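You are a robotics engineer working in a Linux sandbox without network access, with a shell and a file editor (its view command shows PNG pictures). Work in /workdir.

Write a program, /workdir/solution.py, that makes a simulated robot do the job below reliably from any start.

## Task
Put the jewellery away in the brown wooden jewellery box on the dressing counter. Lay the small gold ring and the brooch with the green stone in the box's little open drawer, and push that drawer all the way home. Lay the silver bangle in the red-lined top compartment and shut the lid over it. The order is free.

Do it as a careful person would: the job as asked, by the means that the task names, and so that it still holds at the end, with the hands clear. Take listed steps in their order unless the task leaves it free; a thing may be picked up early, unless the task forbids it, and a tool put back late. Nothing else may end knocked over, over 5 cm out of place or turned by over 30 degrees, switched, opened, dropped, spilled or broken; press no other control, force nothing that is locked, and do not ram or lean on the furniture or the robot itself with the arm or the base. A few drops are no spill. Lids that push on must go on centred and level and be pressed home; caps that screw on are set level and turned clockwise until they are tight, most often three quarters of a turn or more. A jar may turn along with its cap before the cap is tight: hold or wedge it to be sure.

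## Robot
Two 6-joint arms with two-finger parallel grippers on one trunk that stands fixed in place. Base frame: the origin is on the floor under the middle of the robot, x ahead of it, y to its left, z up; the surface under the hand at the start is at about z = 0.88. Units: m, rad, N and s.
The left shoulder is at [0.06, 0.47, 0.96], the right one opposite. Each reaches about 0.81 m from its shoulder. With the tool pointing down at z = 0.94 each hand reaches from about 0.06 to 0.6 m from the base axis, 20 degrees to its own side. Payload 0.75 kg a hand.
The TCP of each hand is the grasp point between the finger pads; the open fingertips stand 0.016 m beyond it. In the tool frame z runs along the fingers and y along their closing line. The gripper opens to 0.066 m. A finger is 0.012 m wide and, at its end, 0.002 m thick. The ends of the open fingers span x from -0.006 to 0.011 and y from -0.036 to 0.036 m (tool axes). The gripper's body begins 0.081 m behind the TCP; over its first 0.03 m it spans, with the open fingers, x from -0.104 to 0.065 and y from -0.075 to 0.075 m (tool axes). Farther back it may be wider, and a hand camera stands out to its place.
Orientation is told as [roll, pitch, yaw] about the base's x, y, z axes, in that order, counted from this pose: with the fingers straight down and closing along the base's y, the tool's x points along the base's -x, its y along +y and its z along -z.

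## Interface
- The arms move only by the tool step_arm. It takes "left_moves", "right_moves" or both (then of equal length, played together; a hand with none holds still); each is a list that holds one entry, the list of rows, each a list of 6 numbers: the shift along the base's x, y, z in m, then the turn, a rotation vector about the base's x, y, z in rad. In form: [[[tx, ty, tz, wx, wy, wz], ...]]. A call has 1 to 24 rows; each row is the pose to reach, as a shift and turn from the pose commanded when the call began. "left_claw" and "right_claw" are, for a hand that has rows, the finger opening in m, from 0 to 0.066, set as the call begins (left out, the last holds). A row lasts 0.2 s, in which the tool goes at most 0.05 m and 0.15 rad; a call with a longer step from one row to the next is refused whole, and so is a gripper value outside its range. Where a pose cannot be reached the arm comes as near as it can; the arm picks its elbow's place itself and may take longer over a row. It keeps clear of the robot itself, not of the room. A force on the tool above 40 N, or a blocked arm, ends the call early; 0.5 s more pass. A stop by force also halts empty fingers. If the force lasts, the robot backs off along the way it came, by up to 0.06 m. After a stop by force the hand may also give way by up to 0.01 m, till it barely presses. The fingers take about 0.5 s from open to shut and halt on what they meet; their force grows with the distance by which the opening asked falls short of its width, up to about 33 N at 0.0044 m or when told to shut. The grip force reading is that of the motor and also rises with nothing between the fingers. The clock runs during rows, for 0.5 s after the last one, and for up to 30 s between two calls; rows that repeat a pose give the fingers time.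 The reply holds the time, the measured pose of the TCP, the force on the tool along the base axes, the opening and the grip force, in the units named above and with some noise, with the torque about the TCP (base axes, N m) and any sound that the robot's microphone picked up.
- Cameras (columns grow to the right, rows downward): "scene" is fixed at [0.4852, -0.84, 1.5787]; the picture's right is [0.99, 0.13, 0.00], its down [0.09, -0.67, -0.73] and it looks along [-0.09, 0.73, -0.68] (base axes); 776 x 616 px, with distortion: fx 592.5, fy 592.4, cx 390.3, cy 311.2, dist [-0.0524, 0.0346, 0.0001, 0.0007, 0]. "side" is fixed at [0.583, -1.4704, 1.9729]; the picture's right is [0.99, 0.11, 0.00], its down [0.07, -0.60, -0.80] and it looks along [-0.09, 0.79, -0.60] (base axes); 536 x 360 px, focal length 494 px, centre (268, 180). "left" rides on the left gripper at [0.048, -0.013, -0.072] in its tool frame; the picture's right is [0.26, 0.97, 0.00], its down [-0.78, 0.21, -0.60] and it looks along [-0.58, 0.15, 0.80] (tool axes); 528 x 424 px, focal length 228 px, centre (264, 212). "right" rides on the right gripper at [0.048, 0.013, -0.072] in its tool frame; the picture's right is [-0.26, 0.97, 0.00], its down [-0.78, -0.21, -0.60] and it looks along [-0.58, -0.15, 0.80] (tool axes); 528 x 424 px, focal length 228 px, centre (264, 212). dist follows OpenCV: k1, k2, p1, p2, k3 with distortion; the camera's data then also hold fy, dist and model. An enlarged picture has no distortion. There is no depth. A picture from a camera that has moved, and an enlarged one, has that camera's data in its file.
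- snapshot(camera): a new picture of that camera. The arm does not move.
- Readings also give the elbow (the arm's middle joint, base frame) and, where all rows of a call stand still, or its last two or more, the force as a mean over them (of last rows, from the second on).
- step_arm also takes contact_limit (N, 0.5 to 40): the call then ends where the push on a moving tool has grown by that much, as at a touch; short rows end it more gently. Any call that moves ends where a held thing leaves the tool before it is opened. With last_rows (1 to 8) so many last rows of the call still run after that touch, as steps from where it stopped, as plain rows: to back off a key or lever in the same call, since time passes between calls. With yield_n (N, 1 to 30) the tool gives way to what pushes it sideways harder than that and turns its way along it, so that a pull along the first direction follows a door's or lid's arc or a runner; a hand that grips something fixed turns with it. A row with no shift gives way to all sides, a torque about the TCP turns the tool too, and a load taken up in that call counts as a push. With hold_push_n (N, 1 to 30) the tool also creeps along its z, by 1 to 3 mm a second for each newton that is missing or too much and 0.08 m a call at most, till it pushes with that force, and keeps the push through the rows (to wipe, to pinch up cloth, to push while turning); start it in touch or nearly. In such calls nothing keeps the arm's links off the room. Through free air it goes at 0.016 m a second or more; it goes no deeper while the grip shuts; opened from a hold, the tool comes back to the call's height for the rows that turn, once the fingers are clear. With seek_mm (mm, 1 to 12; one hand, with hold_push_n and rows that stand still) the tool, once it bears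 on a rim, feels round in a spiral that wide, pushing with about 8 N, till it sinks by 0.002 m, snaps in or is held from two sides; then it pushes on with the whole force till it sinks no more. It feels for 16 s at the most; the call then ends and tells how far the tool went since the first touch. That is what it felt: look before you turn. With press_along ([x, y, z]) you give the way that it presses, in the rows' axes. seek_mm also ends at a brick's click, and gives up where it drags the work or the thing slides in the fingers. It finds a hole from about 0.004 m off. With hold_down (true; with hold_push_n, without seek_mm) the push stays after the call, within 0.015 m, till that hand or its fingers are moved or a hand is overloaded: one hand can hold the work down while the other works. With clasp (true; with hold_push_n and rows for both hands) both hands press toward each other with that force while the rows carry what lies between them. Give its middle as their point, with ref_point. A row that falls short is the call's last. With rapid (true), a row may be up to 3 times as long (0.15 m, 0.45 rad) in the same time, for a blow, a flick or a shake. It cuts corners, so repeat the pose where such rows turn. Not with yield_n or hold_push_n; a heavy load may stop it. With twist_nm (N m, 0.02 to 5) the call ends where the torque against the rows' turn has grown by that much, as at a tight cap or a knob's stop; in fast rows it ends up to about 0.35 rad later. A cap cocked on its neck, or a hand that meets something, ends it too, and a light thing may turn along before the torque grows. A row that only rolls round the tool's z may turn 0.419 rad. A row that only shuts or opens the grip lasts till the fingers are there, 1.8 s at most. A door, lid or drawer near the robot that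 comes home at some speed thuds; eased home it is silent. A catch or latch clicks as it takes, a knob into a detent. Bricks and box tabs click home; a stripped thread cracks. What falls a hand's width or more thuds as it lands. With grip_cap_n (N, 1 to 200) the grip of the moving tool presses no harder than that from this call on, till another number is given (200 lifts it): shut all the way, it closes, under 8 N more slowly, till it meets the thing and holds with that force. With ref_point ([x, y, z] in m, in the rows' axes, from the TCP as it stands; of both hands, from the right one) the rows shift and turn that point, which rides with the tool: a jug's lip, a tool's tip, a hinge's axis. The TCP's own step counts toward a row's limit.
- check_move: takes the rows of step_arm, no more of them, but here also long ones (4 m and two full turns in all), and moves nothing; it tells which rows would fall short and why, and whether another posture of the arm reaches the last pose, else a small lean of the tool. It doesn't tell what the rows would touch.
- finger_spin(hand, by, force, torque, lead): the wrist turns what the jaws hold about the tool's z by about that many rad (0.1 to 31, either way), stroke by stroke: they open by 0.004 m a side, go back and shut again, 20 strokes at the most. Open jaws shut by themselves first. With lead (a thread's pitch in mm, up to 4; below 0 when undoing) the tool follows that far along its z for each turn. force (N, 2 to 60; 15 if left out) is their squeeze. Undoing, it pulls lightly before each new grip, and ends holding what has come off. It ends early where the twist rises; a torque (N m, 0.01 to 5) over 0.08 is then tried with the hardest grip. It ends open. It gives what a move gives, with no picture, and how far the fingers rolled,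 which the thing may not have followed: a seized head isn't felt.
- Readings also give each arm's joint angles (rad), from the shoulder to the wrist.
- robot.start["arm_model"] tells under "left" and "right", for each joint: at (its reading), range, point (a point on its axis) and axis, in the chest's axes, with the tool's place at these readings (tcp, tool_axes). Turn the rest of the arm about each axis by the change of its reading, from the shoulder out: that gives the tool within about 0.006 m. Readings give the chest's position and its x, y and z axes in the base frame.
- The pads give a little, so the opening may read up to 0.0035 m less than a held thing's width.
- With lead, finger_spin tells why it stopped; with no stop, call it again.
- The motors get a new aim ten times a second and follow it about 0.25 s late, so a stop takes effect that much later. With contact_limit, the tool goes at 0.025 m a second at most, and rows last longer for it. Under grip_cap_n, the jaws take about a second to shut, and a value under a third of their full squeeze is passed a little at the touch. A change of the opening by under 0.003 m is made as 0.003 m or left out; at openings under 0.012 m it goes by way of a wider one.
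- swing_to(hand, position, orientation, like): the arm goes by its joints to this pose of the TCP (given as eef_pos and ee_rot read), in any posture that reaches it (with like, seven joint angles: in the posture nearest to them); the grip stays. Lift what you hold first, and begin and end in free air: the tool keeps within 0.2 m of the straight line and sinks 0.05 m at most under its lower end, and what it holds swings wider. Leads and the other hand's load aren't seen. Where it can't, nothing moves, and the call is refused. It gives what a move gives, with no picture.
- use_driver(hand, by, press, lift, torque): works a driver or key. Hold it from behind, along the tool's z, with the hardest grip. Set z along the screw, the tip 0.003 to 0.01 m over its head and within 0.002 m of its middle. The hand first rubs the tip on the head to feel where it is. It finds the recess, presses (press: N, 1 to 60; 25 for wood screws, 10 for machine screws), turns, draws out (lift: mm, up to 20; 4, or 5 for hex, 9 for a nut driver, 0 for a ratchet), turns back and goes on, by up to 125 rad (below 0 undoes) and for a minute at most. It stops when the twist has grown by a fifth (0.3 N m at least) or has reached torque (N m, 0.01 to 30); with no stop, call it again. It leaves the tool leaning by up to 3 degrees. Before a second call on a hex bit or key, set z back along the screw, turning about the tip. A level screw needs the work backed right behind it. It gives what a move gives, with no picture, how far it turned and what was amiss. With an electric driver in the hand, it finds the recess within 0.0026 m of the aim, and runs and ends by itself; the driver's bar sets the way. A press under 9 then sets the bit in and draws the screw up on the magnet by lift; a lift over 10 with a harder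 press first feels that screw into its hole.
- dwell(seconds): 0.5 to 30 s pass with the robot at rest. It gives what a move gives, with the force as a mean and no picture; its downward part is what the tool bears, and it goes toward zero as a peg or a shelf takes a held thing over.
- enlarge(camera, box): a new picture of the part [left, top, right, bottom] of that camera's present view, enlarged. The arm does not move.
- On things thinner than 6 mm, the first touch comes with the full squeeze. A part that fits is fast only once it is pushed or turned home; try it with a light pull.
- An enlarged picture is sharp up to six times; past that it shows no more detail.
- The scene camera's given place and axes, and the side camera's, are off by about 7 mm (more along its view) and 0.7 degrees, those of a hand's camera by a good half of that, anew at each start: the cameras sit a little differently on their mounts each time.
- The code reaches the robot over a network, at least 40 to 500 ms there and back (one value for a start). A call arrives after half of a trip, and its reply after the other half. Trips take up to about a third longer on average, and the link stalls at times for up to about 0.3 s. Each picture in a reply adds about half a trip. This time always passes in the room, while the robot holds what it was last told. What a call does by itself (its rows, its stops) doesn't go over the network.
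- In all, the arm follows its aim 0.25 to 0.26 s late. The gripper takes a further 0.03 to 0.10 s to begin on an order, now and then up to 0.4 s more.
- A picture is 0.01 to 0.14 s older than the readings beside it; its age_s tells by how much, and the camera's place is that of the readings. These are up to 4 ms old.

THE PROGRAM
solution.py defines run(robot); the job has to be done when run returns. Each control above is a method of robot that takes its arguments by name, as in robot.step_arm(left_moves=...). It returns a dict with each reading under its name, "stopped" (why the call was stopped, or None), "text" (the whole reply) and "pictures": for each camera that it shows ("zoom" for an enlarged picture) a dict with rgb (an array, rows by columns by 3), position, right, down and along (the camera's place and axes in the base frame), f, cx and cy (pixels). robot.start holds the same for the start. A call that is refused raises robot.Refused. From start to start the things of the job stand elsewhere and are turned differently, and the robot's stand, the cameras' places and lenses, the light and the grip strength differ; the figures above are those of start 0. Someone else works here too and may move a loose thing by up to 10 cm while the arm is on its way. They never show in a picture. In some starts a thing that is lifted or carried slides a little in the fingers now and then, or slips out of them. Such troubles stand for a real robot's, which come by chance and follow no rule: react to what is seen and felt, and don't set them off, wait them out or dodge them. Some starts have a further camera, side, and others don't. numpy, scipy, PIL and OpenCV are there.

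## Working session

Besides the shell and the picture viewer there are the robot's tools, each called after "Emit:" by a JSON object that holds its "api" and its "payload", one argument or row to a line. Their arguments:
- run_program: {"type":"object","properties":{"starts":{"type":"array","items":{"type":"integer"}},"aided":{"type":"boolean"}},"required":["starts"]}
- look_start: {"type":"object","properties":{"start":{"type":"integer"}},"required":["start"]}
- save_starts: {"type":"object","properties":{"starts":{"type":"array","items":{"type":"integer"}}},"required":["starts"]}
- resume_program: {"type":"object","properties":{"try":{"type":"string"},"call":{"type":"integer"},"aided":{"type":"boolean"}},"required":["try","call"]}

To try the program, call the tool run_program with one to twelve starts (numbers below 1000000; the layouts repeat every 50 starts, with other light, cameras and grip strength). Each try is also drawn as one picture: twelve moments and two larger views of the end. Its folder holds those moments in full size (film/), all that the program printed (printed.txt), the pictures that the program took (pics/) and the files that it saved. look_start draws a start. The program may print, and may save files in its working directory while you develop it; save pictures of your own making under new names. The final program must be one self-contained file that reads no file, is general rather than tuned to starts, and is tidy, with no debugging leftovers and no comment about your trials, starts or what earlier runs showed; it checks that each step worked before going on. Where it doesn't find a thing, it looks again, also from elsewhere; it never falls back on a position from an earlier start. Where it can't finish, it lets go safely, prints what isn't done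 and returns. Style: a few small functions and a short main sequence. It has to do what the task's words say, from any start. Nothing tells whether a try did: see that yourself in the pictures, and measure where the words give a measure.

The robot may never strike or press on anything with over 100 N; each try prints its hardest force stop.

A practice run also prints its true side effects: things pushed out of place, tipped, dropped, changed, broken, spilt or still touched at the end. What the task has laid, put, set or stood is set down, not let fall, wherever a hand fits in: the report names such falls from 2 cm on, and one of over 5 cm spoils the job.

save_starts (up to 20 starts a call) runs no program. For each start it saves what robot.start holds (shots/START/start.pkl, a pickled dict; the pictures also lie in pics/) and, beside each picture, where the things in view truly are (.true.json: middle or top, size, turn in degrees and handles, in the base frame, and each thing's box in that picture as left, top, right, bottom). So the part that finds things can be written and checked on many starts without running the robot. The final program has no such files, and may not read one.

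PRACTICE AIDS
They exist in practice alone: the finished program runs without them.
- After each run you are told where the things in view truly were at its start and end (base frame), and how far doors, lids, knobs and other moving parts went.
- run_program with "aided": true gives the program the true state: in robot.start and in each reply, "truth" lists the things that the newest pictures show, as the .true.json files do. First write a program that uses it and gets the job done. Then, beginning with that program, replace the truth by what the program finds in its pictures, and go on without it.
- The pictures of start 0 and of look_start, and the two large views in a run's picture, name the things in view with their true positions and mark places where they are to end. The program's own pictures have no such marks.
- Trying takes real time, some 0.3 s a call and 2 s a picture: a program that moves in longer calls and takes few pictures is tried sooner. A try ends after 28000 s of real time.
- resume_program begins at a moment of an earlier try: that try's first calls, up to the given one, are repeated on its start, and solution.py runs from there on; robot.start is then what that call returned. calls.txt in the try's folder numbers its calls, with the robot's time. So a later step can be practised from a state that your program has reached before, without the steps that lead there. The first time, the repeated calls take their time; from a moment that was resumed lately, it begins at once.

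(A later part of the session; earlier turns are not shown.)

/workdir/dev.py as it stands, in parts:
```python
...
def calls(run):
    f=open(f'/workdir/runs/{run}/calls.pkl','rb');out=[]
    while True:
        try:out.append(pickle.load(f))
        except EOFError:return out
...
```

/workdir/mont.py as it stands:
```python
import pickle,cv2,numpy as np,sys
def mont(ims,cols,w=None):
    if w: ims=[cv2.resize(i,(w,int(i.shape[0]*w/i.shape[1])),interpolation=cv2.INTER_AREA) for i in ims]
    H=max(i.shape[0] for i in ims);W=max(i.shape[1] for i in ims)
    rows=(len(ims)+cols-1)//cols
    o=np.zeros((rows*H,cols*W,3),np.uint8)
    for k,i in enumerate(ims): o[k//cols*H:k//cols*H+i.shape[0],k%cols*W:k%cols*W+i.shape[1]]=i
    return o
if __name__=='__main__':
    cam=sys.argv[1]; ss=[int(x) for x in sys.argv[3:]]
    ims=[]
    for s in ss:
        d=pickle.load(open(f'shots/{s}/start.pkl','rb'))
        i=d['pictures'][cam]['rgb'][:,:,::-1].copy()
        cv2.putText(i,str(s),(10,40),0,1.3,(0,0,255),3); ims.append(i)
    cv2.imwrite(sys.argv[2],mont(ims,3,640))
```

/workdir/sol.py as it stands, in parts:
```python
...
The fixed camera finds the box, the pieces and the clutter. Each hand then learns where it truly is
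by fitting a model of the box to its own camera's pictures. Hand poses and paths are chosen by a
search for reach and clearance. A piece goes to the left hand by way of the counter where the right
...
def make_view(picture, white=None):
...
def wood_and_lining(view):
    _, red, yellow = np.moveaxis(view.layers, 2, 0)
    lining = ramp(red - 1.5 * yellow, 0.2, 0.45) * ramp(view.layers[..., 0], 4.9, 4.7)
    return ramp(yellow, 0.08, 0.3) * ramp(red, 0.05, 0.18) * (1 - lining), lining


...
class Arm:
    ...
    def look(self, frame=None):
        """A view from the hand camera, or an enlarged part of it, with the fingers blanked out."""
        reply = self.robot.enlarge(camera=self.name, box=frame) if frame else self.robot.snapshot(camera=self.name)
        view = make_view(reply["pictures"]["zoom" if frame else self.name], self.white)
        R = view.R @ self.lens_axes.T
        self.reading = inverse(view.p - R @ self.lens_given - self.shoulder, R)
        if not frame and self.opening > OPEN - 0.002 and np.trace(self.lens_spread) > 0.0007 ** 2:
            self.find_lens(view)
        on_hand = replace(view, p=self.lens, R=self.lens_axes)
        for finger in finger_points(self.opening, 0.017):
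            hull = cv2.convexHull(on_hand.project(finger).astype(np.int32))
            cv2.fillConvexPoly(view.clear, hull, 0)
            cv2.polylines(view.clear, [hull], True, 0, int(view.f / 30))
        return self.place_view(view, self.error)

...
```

Emit:
{"api": "run_program", "payload": {
  "starts": [1,15,29,38,16,12],
  "aided": true
}}

```text
start 1: the program ran to its end; ended at 677 s after 415 calls; force stops 0; side effects: none; picture: runs/012_start1/film.png
truly, at the start (base frame, m): ring middle [0.575, -0.195, 0.887], turned 180.0 degrees; jewel box drawer top [0.298, 0.21, 0.891], turned -107.0 degrees; brooch middle [0.552, -0.157, 0.887], turned -160.0 degrees; jewellery box drawer middle [0.297, 0.21, 0.895], slid to 0.06 (shut 0.0, open 0.06); bangle middle [0.56, -0.26, 0.888], turned -180.0 degrees; jewel box top [0.359, 0.191, 0.919], turned -107.0 degrees; jewellery box lid middle [0.405, 0.177, 1.0], turned to 85.0 degrees (shut 0.0, open 85.0); jewellery box middle [0.359, 0.191, 0.914], turned -107.0 degrees; toothpaste pump pump middle [0.565, -0.627, 1.027], slid to -0.0 (shut 0.0, open 0.012); rinse bowl middle [0.568, -0.445, 0.91], turned -180.0 degrees; wax pot middle [0.565, 0.23, 0.908], turned -90.0 degrees; toothpaste pump middle [0.57, -0.63, 0.943], turned -120.0 degrees; night guard middle [0.582, -0.555, 0.885], turned -100.0 degrees; gel brush middle [0.522, 0.02, 0.888], turned -178.0 degrees; nail tip card middle [0.568, 0.06, 0.885], turned -90.0 degrees; face cloth middle [0.564, 0.42, 0.886], its own corners [[0.611, 0.521, 0.883], [0.61, 0.52, 0.889], [0.602, 0.323, 0.889], [0.608, 0.322, 0.883]], 54% lying open
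truly, at the end (base frame, m): ring middle [0.345, 0.216, 0.894], turned -157.0 degrees; jewel box drawer top [0.349, 0.193, 0.891], turned -107.0 degrees; brooch middle [0.334, 0.167, 0.894], turned -83.0 degrees; jewellery box drawer middle [0.348, 0.193, 0.895], slid to 0.0096 (shut 0.0, open 0.06); bangle middle [0.364, 0.188, 0.923], turned -113.0 degrees; jewel box top [0.362, 0.189, 0.919], turned -107.0 degrees; jewellery box lid middle [0.359, 0.19, 0.953], turned to -0.0 degrees (shut 0.0, open 85.0); toothpaste pump pump middle [0.565, -0.627, 1.027], slid to -0.0 (shut 0.0, open 0.012); toothpaste pump middle [0.57, -0.63, 0.943], turned -120.0 degrees; heated roller middle [0.57, 0.66, 0.91], turned -180.0 degrees
truly, parts that move: jewellery box drawer slides from 0 (shut) to 60 (open) mm: 60 at the start, 9.6 to 60 on the way, 9.6 at the end; jewellery box lid turns from 0 (shut) to 85 (open) degrees: 85 at the start, -0 to 85 on the way, -0 at the end; toothpaste pump pump slides from 0 (shut) to 12 (open) mm: -0 at the start, -0 to -0 on the way, -0 at the end; wax warmer dial turns from 0 (shut) to 120 (open) degrees: 0 at the start, 0 to 0 on the way, 0 at the end; nail lamp button slides from 0 (shut) to 3 (open) mm: -0 at the start, -0 to -0 on the way, -0 at the end; ultrasonic start button slides from 0 (shut) to 3 (open) mm: -0 at the start, -0 to -0 on the way, -0 at the end; ultrasonic cleaner lid turns from 0 (shut) to 105 (open) degrees: -0 at the start, -0 to -0 on the way, -0 at the end; water flosser dial turns from 0 (shut) to 120 (open) degrees: 0 at the start, 0 to 0 on the way, 0 at the end
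Trouble: the right arm was stopped: stopped in row 8 (right hand): the held thing left the tool; the commanded pose is now the measured one.
Trouble: the brooch is not where it was.
Trouble: the drawer or the lid is not home.
Trouble: the drawer or the lid is not home.
Trouble: the drawer or the lid is not home.
The jewellery is put away.

start 15: the program ran to its end; ended at 452 s after 313 calls; force stops 0; side effects: none; picture: runs/012_start15/film.png
truly, at the start (base frame, m): ring middle [0.525, -0.295, 0.887], turned 180.0 degrees; jewel box drawer top [0.289, 0.097, 0.891], turned -180.0 degrees; brooch middle [0.502, -0.257, 0.887], turned -160.0 degrees; jewellery box drawer middle [0.289, 0.097, 0.895], slid to 0.06 (shut 0.0, open 0.06); bangle middle [0.51, -0.36, 0.888], turned 180.0 degrees; jewel box top [0.289, 0.033, 0.919], turned -180.0 degrees; jewellery box lid middle [0.289, -0.015, 1.0], turned to 85.0 degrees (shut 0.0, open 85.0); toothpaste pump pump middle [0.515, -0.727, 1.027], slid to -0.0 (shut 0.0, open 0.012); heated roller middle [0.52, 0.56, 0.91], turned 180.0 degrees; toothpaste pump middle [0.52, -0.73, 0.943], turned -120.0 degrees; face cloth middle [0.515, 0.32, 0.886], its own corners [[0.562, 0.421, 0.883], [0.56, 0.419, 0.889], [0.553, 0.223, 0.889], [0.558, 0.222, 0.883]], 54% lying open; heated roller middle [0.623, 0.463, 0.95], turned 180.0 degrees; heated roller set switch middle [0.574, 0.551, 0.9], slid to -0.0 (shut 0.0, open 0.012); heated roller middle [0.623, 0.515, 0.95], turned 180.0 degrees; rinse bowl middle [0.518, -0.545, 0.91], turned 180.0 degrees; heated roller middle [0.623, 0.567, 0.95], turned 180.0 degrees
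truly, at the end (base frame, m): ring middle [0.273, 0.044, 0.894], turned -127.0 degrees; brooch middle [0.322, 0.047, 0.894], turned -120.0 degrees; jewellery box drawer middle [0.295, 0.031, 0.895], slid to 0.003 (shut 0.0, open 0.06); bangle middle [0.321, 0.025, 0.923], turned 167.0 degrees; jewel box top [0.295, 0.023, 0.919], turned -173.0 degrees; jewellery box lid middle [0.295, 0.026, 0.953], turned to -0.0 degrees (shut 0.0, open 85.0); toothpaste pump pump middle [0.515, -0.727, 1.027], slid to -0.0 (shut 0.0, open 0.012); toothpaste pump middle [0.52, -0.73, 0.943], turned -120.0 degrees; rinse bowl middle [0.518, -0.545, 0.91], turned 180.0 degrees; night guard middle [0.532, -0.656, 0.885], turned -100.0 degrees
truly, parts that move: jewellery box drawer slides from 0 (shut) to 60 (open) mm: 60 at the start, 3 to 60 on the way, 3 at the end; jewellery box lid turns from 0 (shut) to 85 (open) degrees: 85 at the start, -0 to 85 on the way, -0 at the end; toothpaste pump pump slides from 0 (shut) to 12 (open) mm: -0 at the start, -0 to -0 on the way, -0 at the end; heated roller set switch slides from 0 (shut) to 12 (open) mm: -0 at the start, -0 to -0 on the way, -0 at the end; heated roller set lid turns from 0 (shut) to 95 (open) degrees: -0 at the start, -0 to -0 on the way, -0 at the end; wax warmer dial turns from 0 (shut) to 120 (open) degrees: 0 at the start, 0 to 0 on the way, 0 at the end; wax warmer lid turns from 0 (shut) to 105 (open) degrees: -0 at the start, -0 to -0 on the way, -0 at the end; nail lamp button slides from 0 (shut) to 3 (open) mm: -0 at the start, -0 to -0 on the way, -0 at the end
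Trouble: the drawer or the lid is not home.
The jewellery is put away.

start 29: the program ran to its end; ended at 421 s after 282 calls; force stops 0; side effects: none; picture: runs/012_start29/film.png
truly, at the start (base frame, m): ring middle [0.525, -0.145, 0.887], turned 180.0 degrees; jewel box drawer top [0.274, 0.176, 0.891], turned -128.0 degrees; brooch middle [0.502, -0.107, 0.887], turned -160.0 degrees; jewellery box drawer middle [0.273, 0.176, 0.895], slid to 0.06 (shut 0.0, open 0.06); bangle middle [0.51, -0.21, 0.888], turned -180.0 degrees; jewel box top [0.324, 0.136, 0.919], turned -128.0 degrees; jewellery box lid middle [0.362, 0.106, 1.0], turned to 85.0 degrees (shut 0.0, open 85.0); jewellery box middle [0.324, 0.136, 0.914], turned -128.0 degrees; toothpaste pump pump middle [0.515, -0.577, 1.027], slid to -0.0 (shut 0.0, open 0.012); toothpaste pump middle [0.52, -0.58, 0.943], turned -120.0 degrees; rinse bowl middle [0.518, -0.395, 0.91], turned -180.0 degrees; wax pot middle [0.515, 0.28, 0.908], turned -90.0 degrees; gel brush middle [0.472, 0.07, 0.888], turned -178.0 degrees; nail tip card middle [0.518, 0.11, 0.885], turned -90.0 degrees; night guard middle [0.532, -0.505, 0.885], turned -100.0 degrees; wax warmer dial middle [0.572, 0.28, 0.91], turned to 0.0 degrees (shut 0.0, open 120.0)
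truly, at the end (base frame, m): ring middle [0.324, 0.162, 0.894], turned -140.0 degrees; jewel box drawer top [0.318, 0.14, 0.891], turned -128.0 degrees; brooch middle [0.288, 0.129, 0.894], turned -87.0 degrees; jewellery box drawer middle [0.318, 0.141, 0.895], slid to 0.0034 (shut 0.0, open 0.06); bangle middle [0.303, 0.118, 0.923], turned 178.0 degrees; jewel box top [0.324, 0.136, 0.919], turned -128.0 degrees; jewellery box lid middle [0.322, 0.138, 0.953], turned to -0.0 degrees (shut 0.0, open 85.0); toothpaste pump pump middle [0.515, -0.577, 1.027], slid to -0.0 (shut 0.0, open 0.012); toothpaste pump middle [0.52, -0.58, 0.943], turned -120.0 degrees; face cloth middle [0.514, 0.47, 0.886], its own corners [[0.561, 0.571, 0.883], [0.56, 0.57, 0.889], [0.552, 0.373, 0.889], [0.558, 0.372, 0.883]], 54% lying open
truly, parts that move: jewellery box drawer slides from 0 (shut) to 60 (open) mm: 60 at the start, 3.4 to 60 on the way, 3.4 at the end; jewellery box lid turns from 0 (shut) to 85 (open) degrees: 85 at the start, -0 to 85 on the way, -0 at the end; toothpaste pump pump slides from 0 (shut) to 12 (open) mm: -0 at the start, -0 to -0 on the way, -0 at the end; wax warmer dial turns from 0 (shut) to 120 (open) degrees: 0 at the start, 0 to 0 on the way, 0 at the end; wax warmer lid turns from 0 (shut) to 105 (open) degrees: -0 at the start, -0 to -0 on the way, -0 at the end; nail lamp button slides from 0 (shut) to 3 (open) mm: -0 at the start, -0 to -0 on the way, -0 at the end; ultrasonic start button slides from 0 (shut) to 3 (open) mm: -0 at the start, -0 to -0 on the way, -0 at the end; ultrasonic cleaner lid turns from 0 (shut) to 105 (open) degrees: -0 at the start, -0 to -0 on the way, -0 at the end
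Trouble: the brooch is not where it was.
The jewellery is put away.

start 38: the program ran to its end; ended at 767 s after 425 calls; force stops 0; side effects: none; picture: runs/012_start38/film.png
truly, at the start (base frame, m): ring middle [0.575, -0.395, 0.887], turned 180.0 degrees; jewel box drawer top [0.34, 0.071, 0.891], turned -169.0 degrees; brooch middle [0.552, -0.357, 0.887], turned -160.0 degrees; jewellery box drawer middle [0.34, 0.071, 0.895], slid to 0.06 (shut 0.0, open 0.06); bangle middle [0.56, -0.46, 0.888], turned 180.0 degrees; jewel box top [0.352, 0.008, 0.919], turned -169.0 degrees; jewellery box lid middle [0.361, -0.039, 1.0], turned to 85.0 degrees (shut 0.0, open 85.0); jewellery box middle [0.352, 0.008, 0.914], turned -169.0 degrees; gel brush middle [0.522, -0.18, 0.888], turned -178.0 degrees; heated roller middle [0.57, 0.46, 0.91], turned 180.0 degrees; nail tip card middle [0.568, -0.14, 0.885], turned -90.0 degrees; nail gel pot middle [0.59, -0.235, 0.891], turned 180.0 degrees; straightener arm middle [0.635, 0.59, 0.926], turned to -0.0 degrees (shut 0.0, open 8.0); heated roller middle [0.673, 0.467, 0.95], turned 180.0 degrees; heated roller middle [0.673, 0.415, 0.95], turned 180.0 degrees; wax pot middle [0.565, 0.03, 0.908], turned -90.0 degrees
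truly, at the end (base frame, m): ring middle [0.345, -0.007, 0.894], turned -126.0 degrees; brooch middle [0.394, 0.007, 0.894], turned -144.0 degrees; jewellery box drawer middle [0.37, -0.011, 0.895], slid to 0.0029 (shut 0.0, open 0.06); bangle middle [0.353, -0.027, 0.923], turned -165.0 degrees; jewel box top [0.374, -0.018, 0.919], turned -154.0 degrees; jewellery box lid middle [0.372, -0.016, 0.953], turned to -0.0 degrees (shut 0.0, open 85.0); toothpaste pump pump middle [0.565, -0.827, 1.027], slid to -0.0 (shut 0.0, open 0.012); rinse bowl middle [0.568, -0.645, 0.91], turned 180.0 degrees
truly, parts that move: jewellery box drawer slides from 0 (shut) to 60 (open) mm: 60 at the start, 2.9 to 60 on the way, 2.9 at the end; jewellery box lid turns from 0 (shut) to 85 (open) degrees: 85 at the start, -0 to 85 on the way, -0 at the end; straightener arm turns from 0 (shut) to 8 (open) degrees: -0 at the start, -0 to -0 on the way, -0 at the end; toothpaste pump pump slides from 0 (shut) to 12 (open) mm: -0 at the start, -0 to -0 on the way, -0 at the end; heated roller set lid turns from 0 (shut) to 95 (open) degrees: -0 at the start, -0 to -0 on the way, -0 at the end; wax warmer dial turns from 0 (shut) to 120 (open) degrees: 0 at the start, 0 to 0 on the way, 0 at the end; wax warmer lid turns from 0 (shut) to 105 (open) degrees: -0 at the start, -0 to -0 on the way, -0 at the end; ultrasonic cleaner lid turns from 0 (shut) to 105 (open) degrees: -0 at the start, -0 to -0 on the way, -0 at the end
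Trouble: the right arm was stopped: stopped in row 23 (right hand): the held thing left the tool; the commanded pose is now the measured one.
Trouble: the drawer or the lid is not home.
Trouble: the drawer or the lid is not home.
Trouble: the drawer or the lid is not home.
Trouble: the drawer or the lid is not home.
Trouble: the drawer or the lid is not home.
Trouble: the drawer or the lid is not home.
Not done: shut the drawer.

start 16: the program ran to its end; ended at 497 s after 293 calls; force stops 0; side effects: none; picture: runs/012_start16/film.png
truly, at the start (base frame, m): ring middle [0.525, -0.345, 0.887], turned 180.0 degrees; jewel box drawer top [0.328, 0.008, 0.891], turned 176.0 degrees; brooch middle [0.502, -0.307, 0.887], turned -160.0 degrees; jewellery box drawer middle [0.328, 0.008, 0.895], slid to 0.06 (shut 0.0, open 0.06); bangle middle [0.51, -0.41, 0.888], turned -180.0 degrees; jewel box top [0.323, -0.056, 0.919], turned 176.0 degrees; jewellery box lid middle [0.319, -0.104, 1.0], turned to 85.0 degrees (shut 0.0, open 85.0); jewellery box middle [0.323, -0.056, 0.914], turned 176.0 degrees; heated roller middle [0.52, 0.51, 0.91], turned -180.0 degrees; gel brush middle [0.472, -0.13, 0.888], turned -178.0 degrees; nail gel pot middle [0.54, -0.185, 0.891], turned 180.0 degrees; heated roller set switch middle [0.574, 0.501, 0.9], slid to -0.0 (shut 0.0, open 0.012); trinket dish middle [0.51, -0.365, 0.887], turned -90.0 degrees; heated roller middle [0.623, 0.465, 0.95], turned 180.0 degrees; heated roller middle [0.623, 0.517, 0.95], turned 180.0 degrees; nail tip card middle [0.518, -0.09, 0.885], turned -90.0 degrees
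truly, at the end (base frame, m): ring middle [0.318, -0.067, 0.894], turned 47.0 degrees; brooch middle [0.368, -0.067, 0.894], turned -151.0 degrees; jewellery box drawer middle [0.34, -0.081, 0.895], slid to 0.0028 (shut 0.0, open 0.06); bangle middle [0.318, -0.091, 0.923], turned 161.0 degrees; jewel box top [0.342, -0.088, 0.919], turned -167.0 degrees; jewellery box lid middle [0.341, -0.085, 0.953], turned to -0.0 degrees (shut 0.0, open 85.0); toothpaste pump pump middle [0.515, -0.777, 1.027], slid to -0.0 (shut 0.0, open 0.012); rinse bowl middle [0.518, -0.595, 0.91], turned -180.0 degrees; toothpaste pump middle [0.52, -0.78, 0.943], turned -120.0 degrees; heated roller middle [0.52, 0.51, 0.91], turned -180.0 degrees; night guard middle [0.532, -0.705, 0.885], turned -100.0 degrees
truly, parts that move: jewellery box drawer slides from 0 (shut) to 60 (open) mm: 60 at the start, 2.8 to 60 on the way, 2.8 at the end; jewellery box lid turns from 0 (shut) to 85 (open) degrees: 85 at the start, -0 to 85 on the way, -0 at the end; heated roller set switch slides from 0 (shut) to 12 (open) mm: -0 at the start, -0 to -0 on the way, -0 at the end; toothpaste pump pump slides from 0 (shut) to 12 (open) mm: -0 at the start, -0 to -0 on the way, -0 at the end; heated roller set lid turns from 0 (shut) to 95 (open) degrees: -0 at the start, -0 to -0 on the way, -0 at the end; straightener arm turns from 0 (shut) to 8 (open) degrees: -0 at the start, -0 to -0 on the way, -0 at the end; wax warmer dial turns from 0 (shut) to 120 (open) degrees: 0 at the start, 0 to 0 on the way, 0 at the end; nail lamp button slides from 0 (shut) to 3 (open) mm: -0 at the start, -0 to -0 on the way, -0 at the end
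Trouble: the ring is not where it was.
Trouble: the drawer or the lid is not home.
Trouble: the drawer or the lid is not home.
The jewellery is put away.

start 12: the program ran to its end; ended at 420 s after 295 calls; force stops 0; side effects: none; picture: runs/012_start12/film.png
truly, at the start (base frame, m): ring middle [0.525, -0.345, 0.887], turned 180.0 degrees; jewel box drawer top [0.417, 0.019, 0.891], turned 118.0 degrees; brooch middle [0.502, -0.307, 0.887], turned -160.0 degrees; jewellery box drawer middle [0.418, 0.02, 0.895], slid to 0.06 (shut 0.0, open 0.06); bangle middle [0.51, -0.41, 0.888], turned -180.0 degrees; jewel box top [0.361, -0.011, 0.919], turned 118.0 degrees; jewellery box lid middle [0.319, -0.034, 1.0], turned to 85.0 degrees (shut 0.0, open 85.0); jewellery box middle [0.361, -0.011, 0.914], turned 118.0 degrees; heated roller middle [0.52, 0.51, 0.91], turned -180.0 degrees; gel brush middle [0.472, -0.13, 0.888], turned -178.0 degrees; nail gel pot middle [0.54, -0.185, 0.891], turned 180.0 degrees; heated roller set switch middle [0.574, 0.501, 0.9], slid to -0.0 (shut 0.0, open 0.012); nail tip card middle [0.518, -0.09, 0.885], turned -90.0 degrees; heated roller middle [0.623, 0.465, 0.95], turned 180.0 degrees; heated roller middle [0.623, 0.517, 0.95], turned 180.0 degrees; heated roller middle [0.623, 0.413, 0.95], turned 180.0 degrees
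truly, at the end (base frame, m): ring middle [0.373, 0.017, 0.894], turned -171.0 degrees; jewel box drawer top [0.372, -0.004, 0.891], turned 119.0 degrees; brooch middle [0.393, -0.027, 0.894], turned 156.0 degrees; jewellery box drawer middle [0.373, -0.004, 0.895], slid to 0.0095 (shut 0.0, open 0.06); bangle middle [0.355, 0.004, 0.923], turned 88.0 degrees; jewel box top [0.36, -0.011, 0.919], turned 119.0 degrees; jewellery box lid middle [0.363, -0.01, 0.953], turned to -0.0 degrees (shut 0.0, open 85.0); toothpaste pump pump middle [0.515, -0.777, 1.027], slid to -0.0 (shut 0.0, open 0.012); rinse bowl middle [0.518, -0.595, 0.91], turned -180.0 degrees; toothpaste pump middle [0.52, -0.78, 0.943], turned -120.0 degrees; heated roller middle [0.52, 0.51, 0.91], turned -180.0 degrees; hair dryer filter grille middle [0.51, 0.812, 0.924], turned to -0.0 degrees (shut 0.0, open 110.0); night guard middle [0.532, -0.705, 0.885], turned -100.0 degrees
truly, parts that move: jewellery box drawer slides from 0 (shut) to 60 (open) mm: 60 at the start, 9.5 to 60 on the way, 9.5 at the end; jewellery box lid turns from 0 (shut) to 85 (open) degrees: 85 at the start, -0 to 85 on the way, -0 at the end; heated roller set switch slides from 0 (shut) to 12 (open) mm: -0 at the start, -0 to -0 on the way, -0 at the end; toothpaste pump pump slides from 0 (shut) to 12 (open) mm: -0 at the start, -0 to -0 on the way, -0 at the end; heated roller set lid turns from 0 (shut) to 95 (open) degrees: -0 at the start, -0 to -0 on the way, -0 at the end; straightener arm turns from 0 (shut) to 8 (open) degrees: -0 at the start, -0 to -0 on the way, -0 at the end; hair dryer filter grille turns from 0 (shut) to 110 (open) degrees: -0 at the start, -0 to -0 on the way, -0 at the end; ultrasonic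 cleaner lid turns from 0 (shut) to 105 (open) degrees: -0 at the start, -0 to -0 on the way, -0 at the end
Trouble: the brooch is not where it was.
The jewellery is put away.
```

```bash
cd /workdir && for s in 12 29 1; do echo "== $s"; awk '/HOLD/{f=1} f' runs/012_start$s/trace.txt | grep -v ' mv ' | cut -c1-175 | head -14; done; awk '/DRAWER/{f=1} f' runs/012_start12/trace.txt | cut -c1-130 | head -24
```

```text
== 12
260 366.1 HOLD right [-0.  30.  79.6] (yaw 37 roll 0 pitch -25)
261 373.0     grip 0.0 24.1
268 382.6   feel off [ 0.   0.  -1.5]
272 385.6 DRAWER left 0.055 (yaw 120 roll 15 pitch 45) (yaw 120 roll 15 pitch 45)
273 387.0     grip 0.0 22.1
275 391.0   see_box l [0.86] dtip [1.5 1.  0.1] [364.7  12.5] yaw 27.2 drawer 58.7 lid 0.1 T [360. -11.] 29.0 0.06 -0.0
288 403.8   feel off [1.7 0.9 0. ]
294 414.8   see_box l [0.9, 0.9, 0.61, 0.6] dtip [-0.8 -0.9 -0.6] [365.   12.8] yaw 27.4 drawer 0.0 lid 0.0 T [360. -11.] 29.0 0.0095 -0.0
== 29
252 355.4 HOLD left [-0.  30.  77.5] (yaw -92 roll 0 pitch 0)
253 363.4     grip 0.0 22.6
259 372.3   feel off [0.  0.  0.3]
261 374.0 DRAWER right 0.055 (yaw -15 roll 45 pitch -30) (yaw -15 roll 45 pitch -30)
262 375.4     grip 0.0 22.1
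265 387.8   see_box r [0.99] dtip [-1.1 -1.  -3.9] [321.2 143.4] yaw 141.2 drawer 59.8 lid 0.2 T [324. 136.] 142.0 0.06 -0.0
275 399.7   feel off [-2.1  1.7  0. ]
281 414.3   see_box r [0.89, 0.81, 0.56, 0.52] dtip [2.3 0.  0.7] [320.7 143.1] yaw 141.5 drawer 0.0 lid 0.1 T [324. 136.] 142.0 0.0034 -0.0
== 1
272 395.4 HOLD left [-28.   60.   77.5] (yaw -39 roll 0 pitch 0)
273 401.1     grip 0.0 24.0
281 411.2   feel off [ 0.   0.  -2.5]
285 414.6 DRAWER right 0.055 (yaw 75 roll -15 pitch -45) (yaw 75 roll -15 pitch -45)
286 416.1     grip 0.0 26.2
289 427.3   see_box r [0.95] dtip [ 3.1 -2.4 -3.4] [356.4 189.8] yaw 163.2 drawer 60.0 lid 0.0 T [359. 191.] 163.0 0.06 -0.0
301 441.3   feel off [-4.   1.2  0. ]
304 450.1   cost look there 3.3
308 458.2   see_box r [0.75, 0.76, 0.56, 0.53] dtip [-1.4  0.6  1.5] [356.6 189.5] yaw 163.0 drawer 10.7 lid 0.0 T [360. 191.] 162.0 0.0096 -0.0
308 458.2 TROUBLE in shut_drawer the drawer or the lid is not home
312 467.0 box [358.5 189.5] yaw 162.8 drawer 10.3 lid 0.1 share 0.97 T [360. 191.] 162.0 0.0096 -0.0
312 467.0 box [358.5 189.5] yaw 162.8 drawer 10.3 lid 0.1 share 0.97 T [360. 191.] 162.0 0.0096 -0.0
312 467.0 box [362.  188.9] yaw 162.9 drawer 12.8 lid 85.0 share 0.48 T [360. 191.] 162.0 0.0096 -0.0
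312 467.0 box [377.1 183.6] yaw 162.9 drawer 29.7 lid 0.2 share 0.62 T [360. 191.] 162.0 0.0096 -0.0
272 385.6 DRAWER left 0.055 (yaw 120 roll 15 pitch 45) (yaw 120 roll 15 pitch 45)
273 387.0     grip 0.0 22.1
274 391.0     mv l 36 tip [456.7 122.1 947.2] e [3.1 1.  1.2] F [-10.   8.   2.] bear -7.4 bend 1.55
275 391.0   see_box l [0.86] dtip [1.5 1.  0.1] [364.7  12.5] yaw 27.2 drawer 58.7 lid 0.1 T [360. -11.] 29.0 0.06 -0.0
276 392.3     mv l 1 tip [455.9 120.7 922.3] e [2.8 0.8 1.3] F [3. 1. 6.] bear -2.5 bend 1.58
277 393.0     mv l 1 tip [453.2 120.2 919.1] e [-0.   0.4 -1.9] F [ 5. -1.  3.] bear -5.3 bend 1.59
278 394.0     mv l 1 tip [452.1 119.8 903.7] e [-1.1 -0.   2.7] F [ 3. -0.  5.] bear -3.4 bend 1.60
279 396.9     mv l 7 tip [405.9  96.7 899.3] e [ 5.   3.7 -1.7] F [17. -9. -6.] bear -13.1 bend 1.72
280 397.7     mv l 1 tip [405.6  96.7 899.4] e [ 2.8  2.8 -1.6] F [ 18. -10.  -5.] bear -12.3 bend 1.72
281 398.4     mv l 1 tip [405.2  96.7 899.4] e [ 2.4  2.8 -1.6] F [13. -8. -6.] bear -13.2 bend 1.72
282 399.2     mv l 1 tip [404.3  96.2 899.7] e [ 1.6  2.3 -1.3] F [ -0.   5. -10.] bear -19.3 bend 1.72
283 400.0     mv l 1 tip [402.9  95.  899.9] e [ 2.8  2.4 -1.1] F [  4.   6. -10.] bear -18.6 bend 1.72
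284 400.7     mv l 1 tip [400.   92.9 900.1] e [ 2.6  1.7 -0.9] F [17. -7. -6.] bear -13.7 bend 1.72
285 401.5     mv l 1 tip [396.8  91.1 900. ] e [ 2.1  1.4 -1. ] F [18. -8. -7.] bear -13.9 bend 1.73
286 402.2     mv l 1 tip [395.   90.9 900.1] e [ 2.9  2.4 -0.9] F [17. -6. -6.] bear -13.1 bend 1.74
287 403.0     mv l 1 tip [395.   90.9 900.1] e [ 5.6  3.8 -0.9] F [14. -4. -8.] bear -16.2 bend 1.74
288 403.8     mv l 1 tip [395.2  91.  900.2] e [ 8.5  5.3 -0.8] F [18. -2. -8.] bear -15.2 bend 1.74
288 403.8   feel off [1.7 0.9 0. ]
289 405.4     mv l 2 tip [403.1  92.7 936. ] e [-4.1 -3.5 -0. ] F [ 0. -0. -8.] bear -17.2 bend 1.66
290 406.8     mv r 1 tip [349.5  42.9 994.6] e [-1.8  1.5 -1.7] F [ 0.  0. -8.] bear -15.1 bend 0.93
291 411.3     mv r 36 tip [ 191.3 -614.7 1132.7] e [-0.2  3.9  5. ] F [ 6. -5.  7.] bear -21.0 bend 1.60
292 413.5     mv l 8 tip [ 393.9   79.5 1074.3] e [-6.3 -2.8 -2.2] F [-0. -1. -8.] bear -15.8 bend 0.92
294 414.8   see_box l [0.9, 0.9, 0.61, 0.6] dtip [-0.8 -0.9 -0.6] [365.   12.8] yaw 27.4 drawer 0.0 lid 0.0 T [360. -11.] 29.0 0.0
295 419.9     mv l 36 tip [ 191.7  652.8 1134.4] e [-0.5 -5.2  7.2] F [7. 7. 8.] bear -22.0 bend 1.59
```

View /workdir/runs/012_start12/film.png

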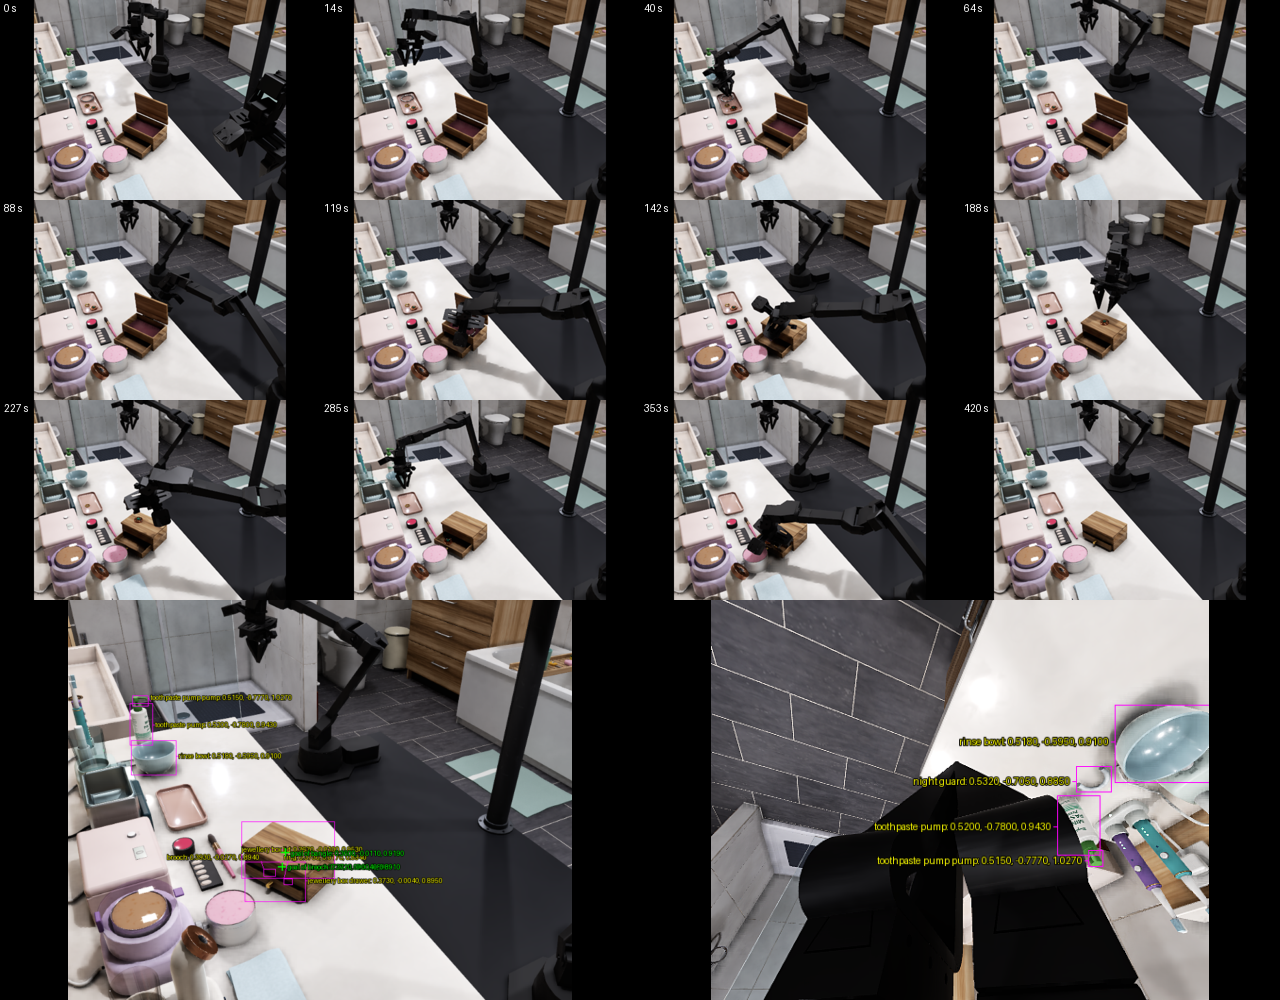

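```bash
cd /workdir && cat > t31.py <<'E'
import sys,dev,exp,cv2,numpy as np
from mont import mont
from sol import *
ims=[]
for s in(12,29,1,15,16,38):
    c=dev.calls(f'012_start{s}');i=max(i for i,x in enumerate(c) if x[0]=='snapshot' and x[1]['camera']!='scene');p=list(c[i][2]['pictures'].values())[0]
    im=p['rgb'][:,:,::-1];wood=wood_and_lining(make_view(p))[0]*(make_view(p).layers[...,0]>3.8);y,x=np.unravel_index(cv2.GaussianBlur(wood,(0,0),35).argmax(),wood.shape)
    im=np.pad(im,((100,100),(100,100),(0,0)))[y:y+200,x:x+200];ims.append(cv2.resize(im,None,fx=2,fy=2,interpolation=cv2.INTER_CUBIC));cv2.putText(ims[-1],str(s),(3,20),0,.6,(0,0,255),2)
cv2.imwrite('v/o.png',mont(ims,3))
E
python3 t31.py; for s in 15 16 38; do echo == $s; awk '/HOLD/{f=1} f' runs/012_start$s/trace.txt | grep -E 'HOLD|DRAWER|see_box|feel' | cut -c1-165 | head -6; done; grep -h DRAWER runs/011*/trace.txt
```

```text
== 15
242 320.7 HOLD right [ 0.  30.  78.6] (yaw -71 roll 9 pitch 9)
250 336.3   feel off [ 0.   0.  -2.1]
253 338.6 DRAWER left 0.055 (yaw -165 roll 0 pitch 45) (yaw -165 roll 8 pitch 45)
257 349.3   see_box l [0.85] dtip [-1.8  1.2 -2.4] [290.8  20.2] yaw 90.0 drawer 58.6 lid 0.1 T [289.  33.] 90.0 0.06 -0.0
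267 360.0   feel off None
273 373.9   see_box l [0.4, 0.99, 0.37, 0.3] dtip [-1.1  3.2  1.1] [291.   18.4] yaw 93.4 drawer 14.9 lid 0.0 T [293.  25.] 95.0 0.0153 -0.0
== 16
190 291.5 HOLD right [-0.  30.  77.5] (yaw 17 roll 0 pitch 0)
198 309.6   feel off [0.  0.  1.3]
201 312.3 DRAWER left 0.055 (yaw 180 roll 15 pitch 45) (yaw 180 roll 15 pitch 45)
205 324.5   see_box l [0.91] dtip [-5.3 -1.6 -0.4] [323.5 -71.6] yaw 86.3 drawer 58.9 lid 0.1 T [323. -62.] 86.0 0.06 -0.0
216 337.5   feel off None
222 350.9   see_box l [0.42, 0.94, 0.19, 0.22] dtip [1.1 3.9 1.3] [323.3 -73.7] yaw 89.5 drawer 7.5 lid 0.0 T [326. -70.] 91.0 0.0078 -0.0
== 38
214 345.1 HOLD right [ 0.  30.  78.6] (yaw -77 roll 9 pitch 9)
221 360.9   feel off [ 0.  0. -0.]
224 363.8 DRAWER left 0.055 (yaw -165 roll 15 pitch 45) (yaw -165 roll 15 pitch 45)
228 375.8   see_box l [0.88] dtip [-0.6  0.2 -0.3] [348.8  -0.1] yaw 100.1 drawer 58.5 lid 0.0 T [352.   8.] 100.0 0.06 -0.0
238 388.2   feel off None
244 403.1   see_box l [0.44, 1.0, 0.48, 0.64] dtip [-1.7  2.5  1.3] [349.3  -1.6] yaw 102.7 drawer 9.0 lid 0.0 T [355.   2.] 104.0 0.0095 -0.0
160 215.4 DRAWER right -0.025 (yaw 45 roll 0 pitch -30) (yaw 45 roll 0 pitch -30)
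367 524.6 DRAWER left -0.025 (yaw -75 roll 0 pitch -30) (yaw -75 roll 0 pitch -30)
255 430.1 DRAWER left 0.055 (yaw -165 roll 0 pitch -30) (yaw -165 roll 0 pitch -30)
```

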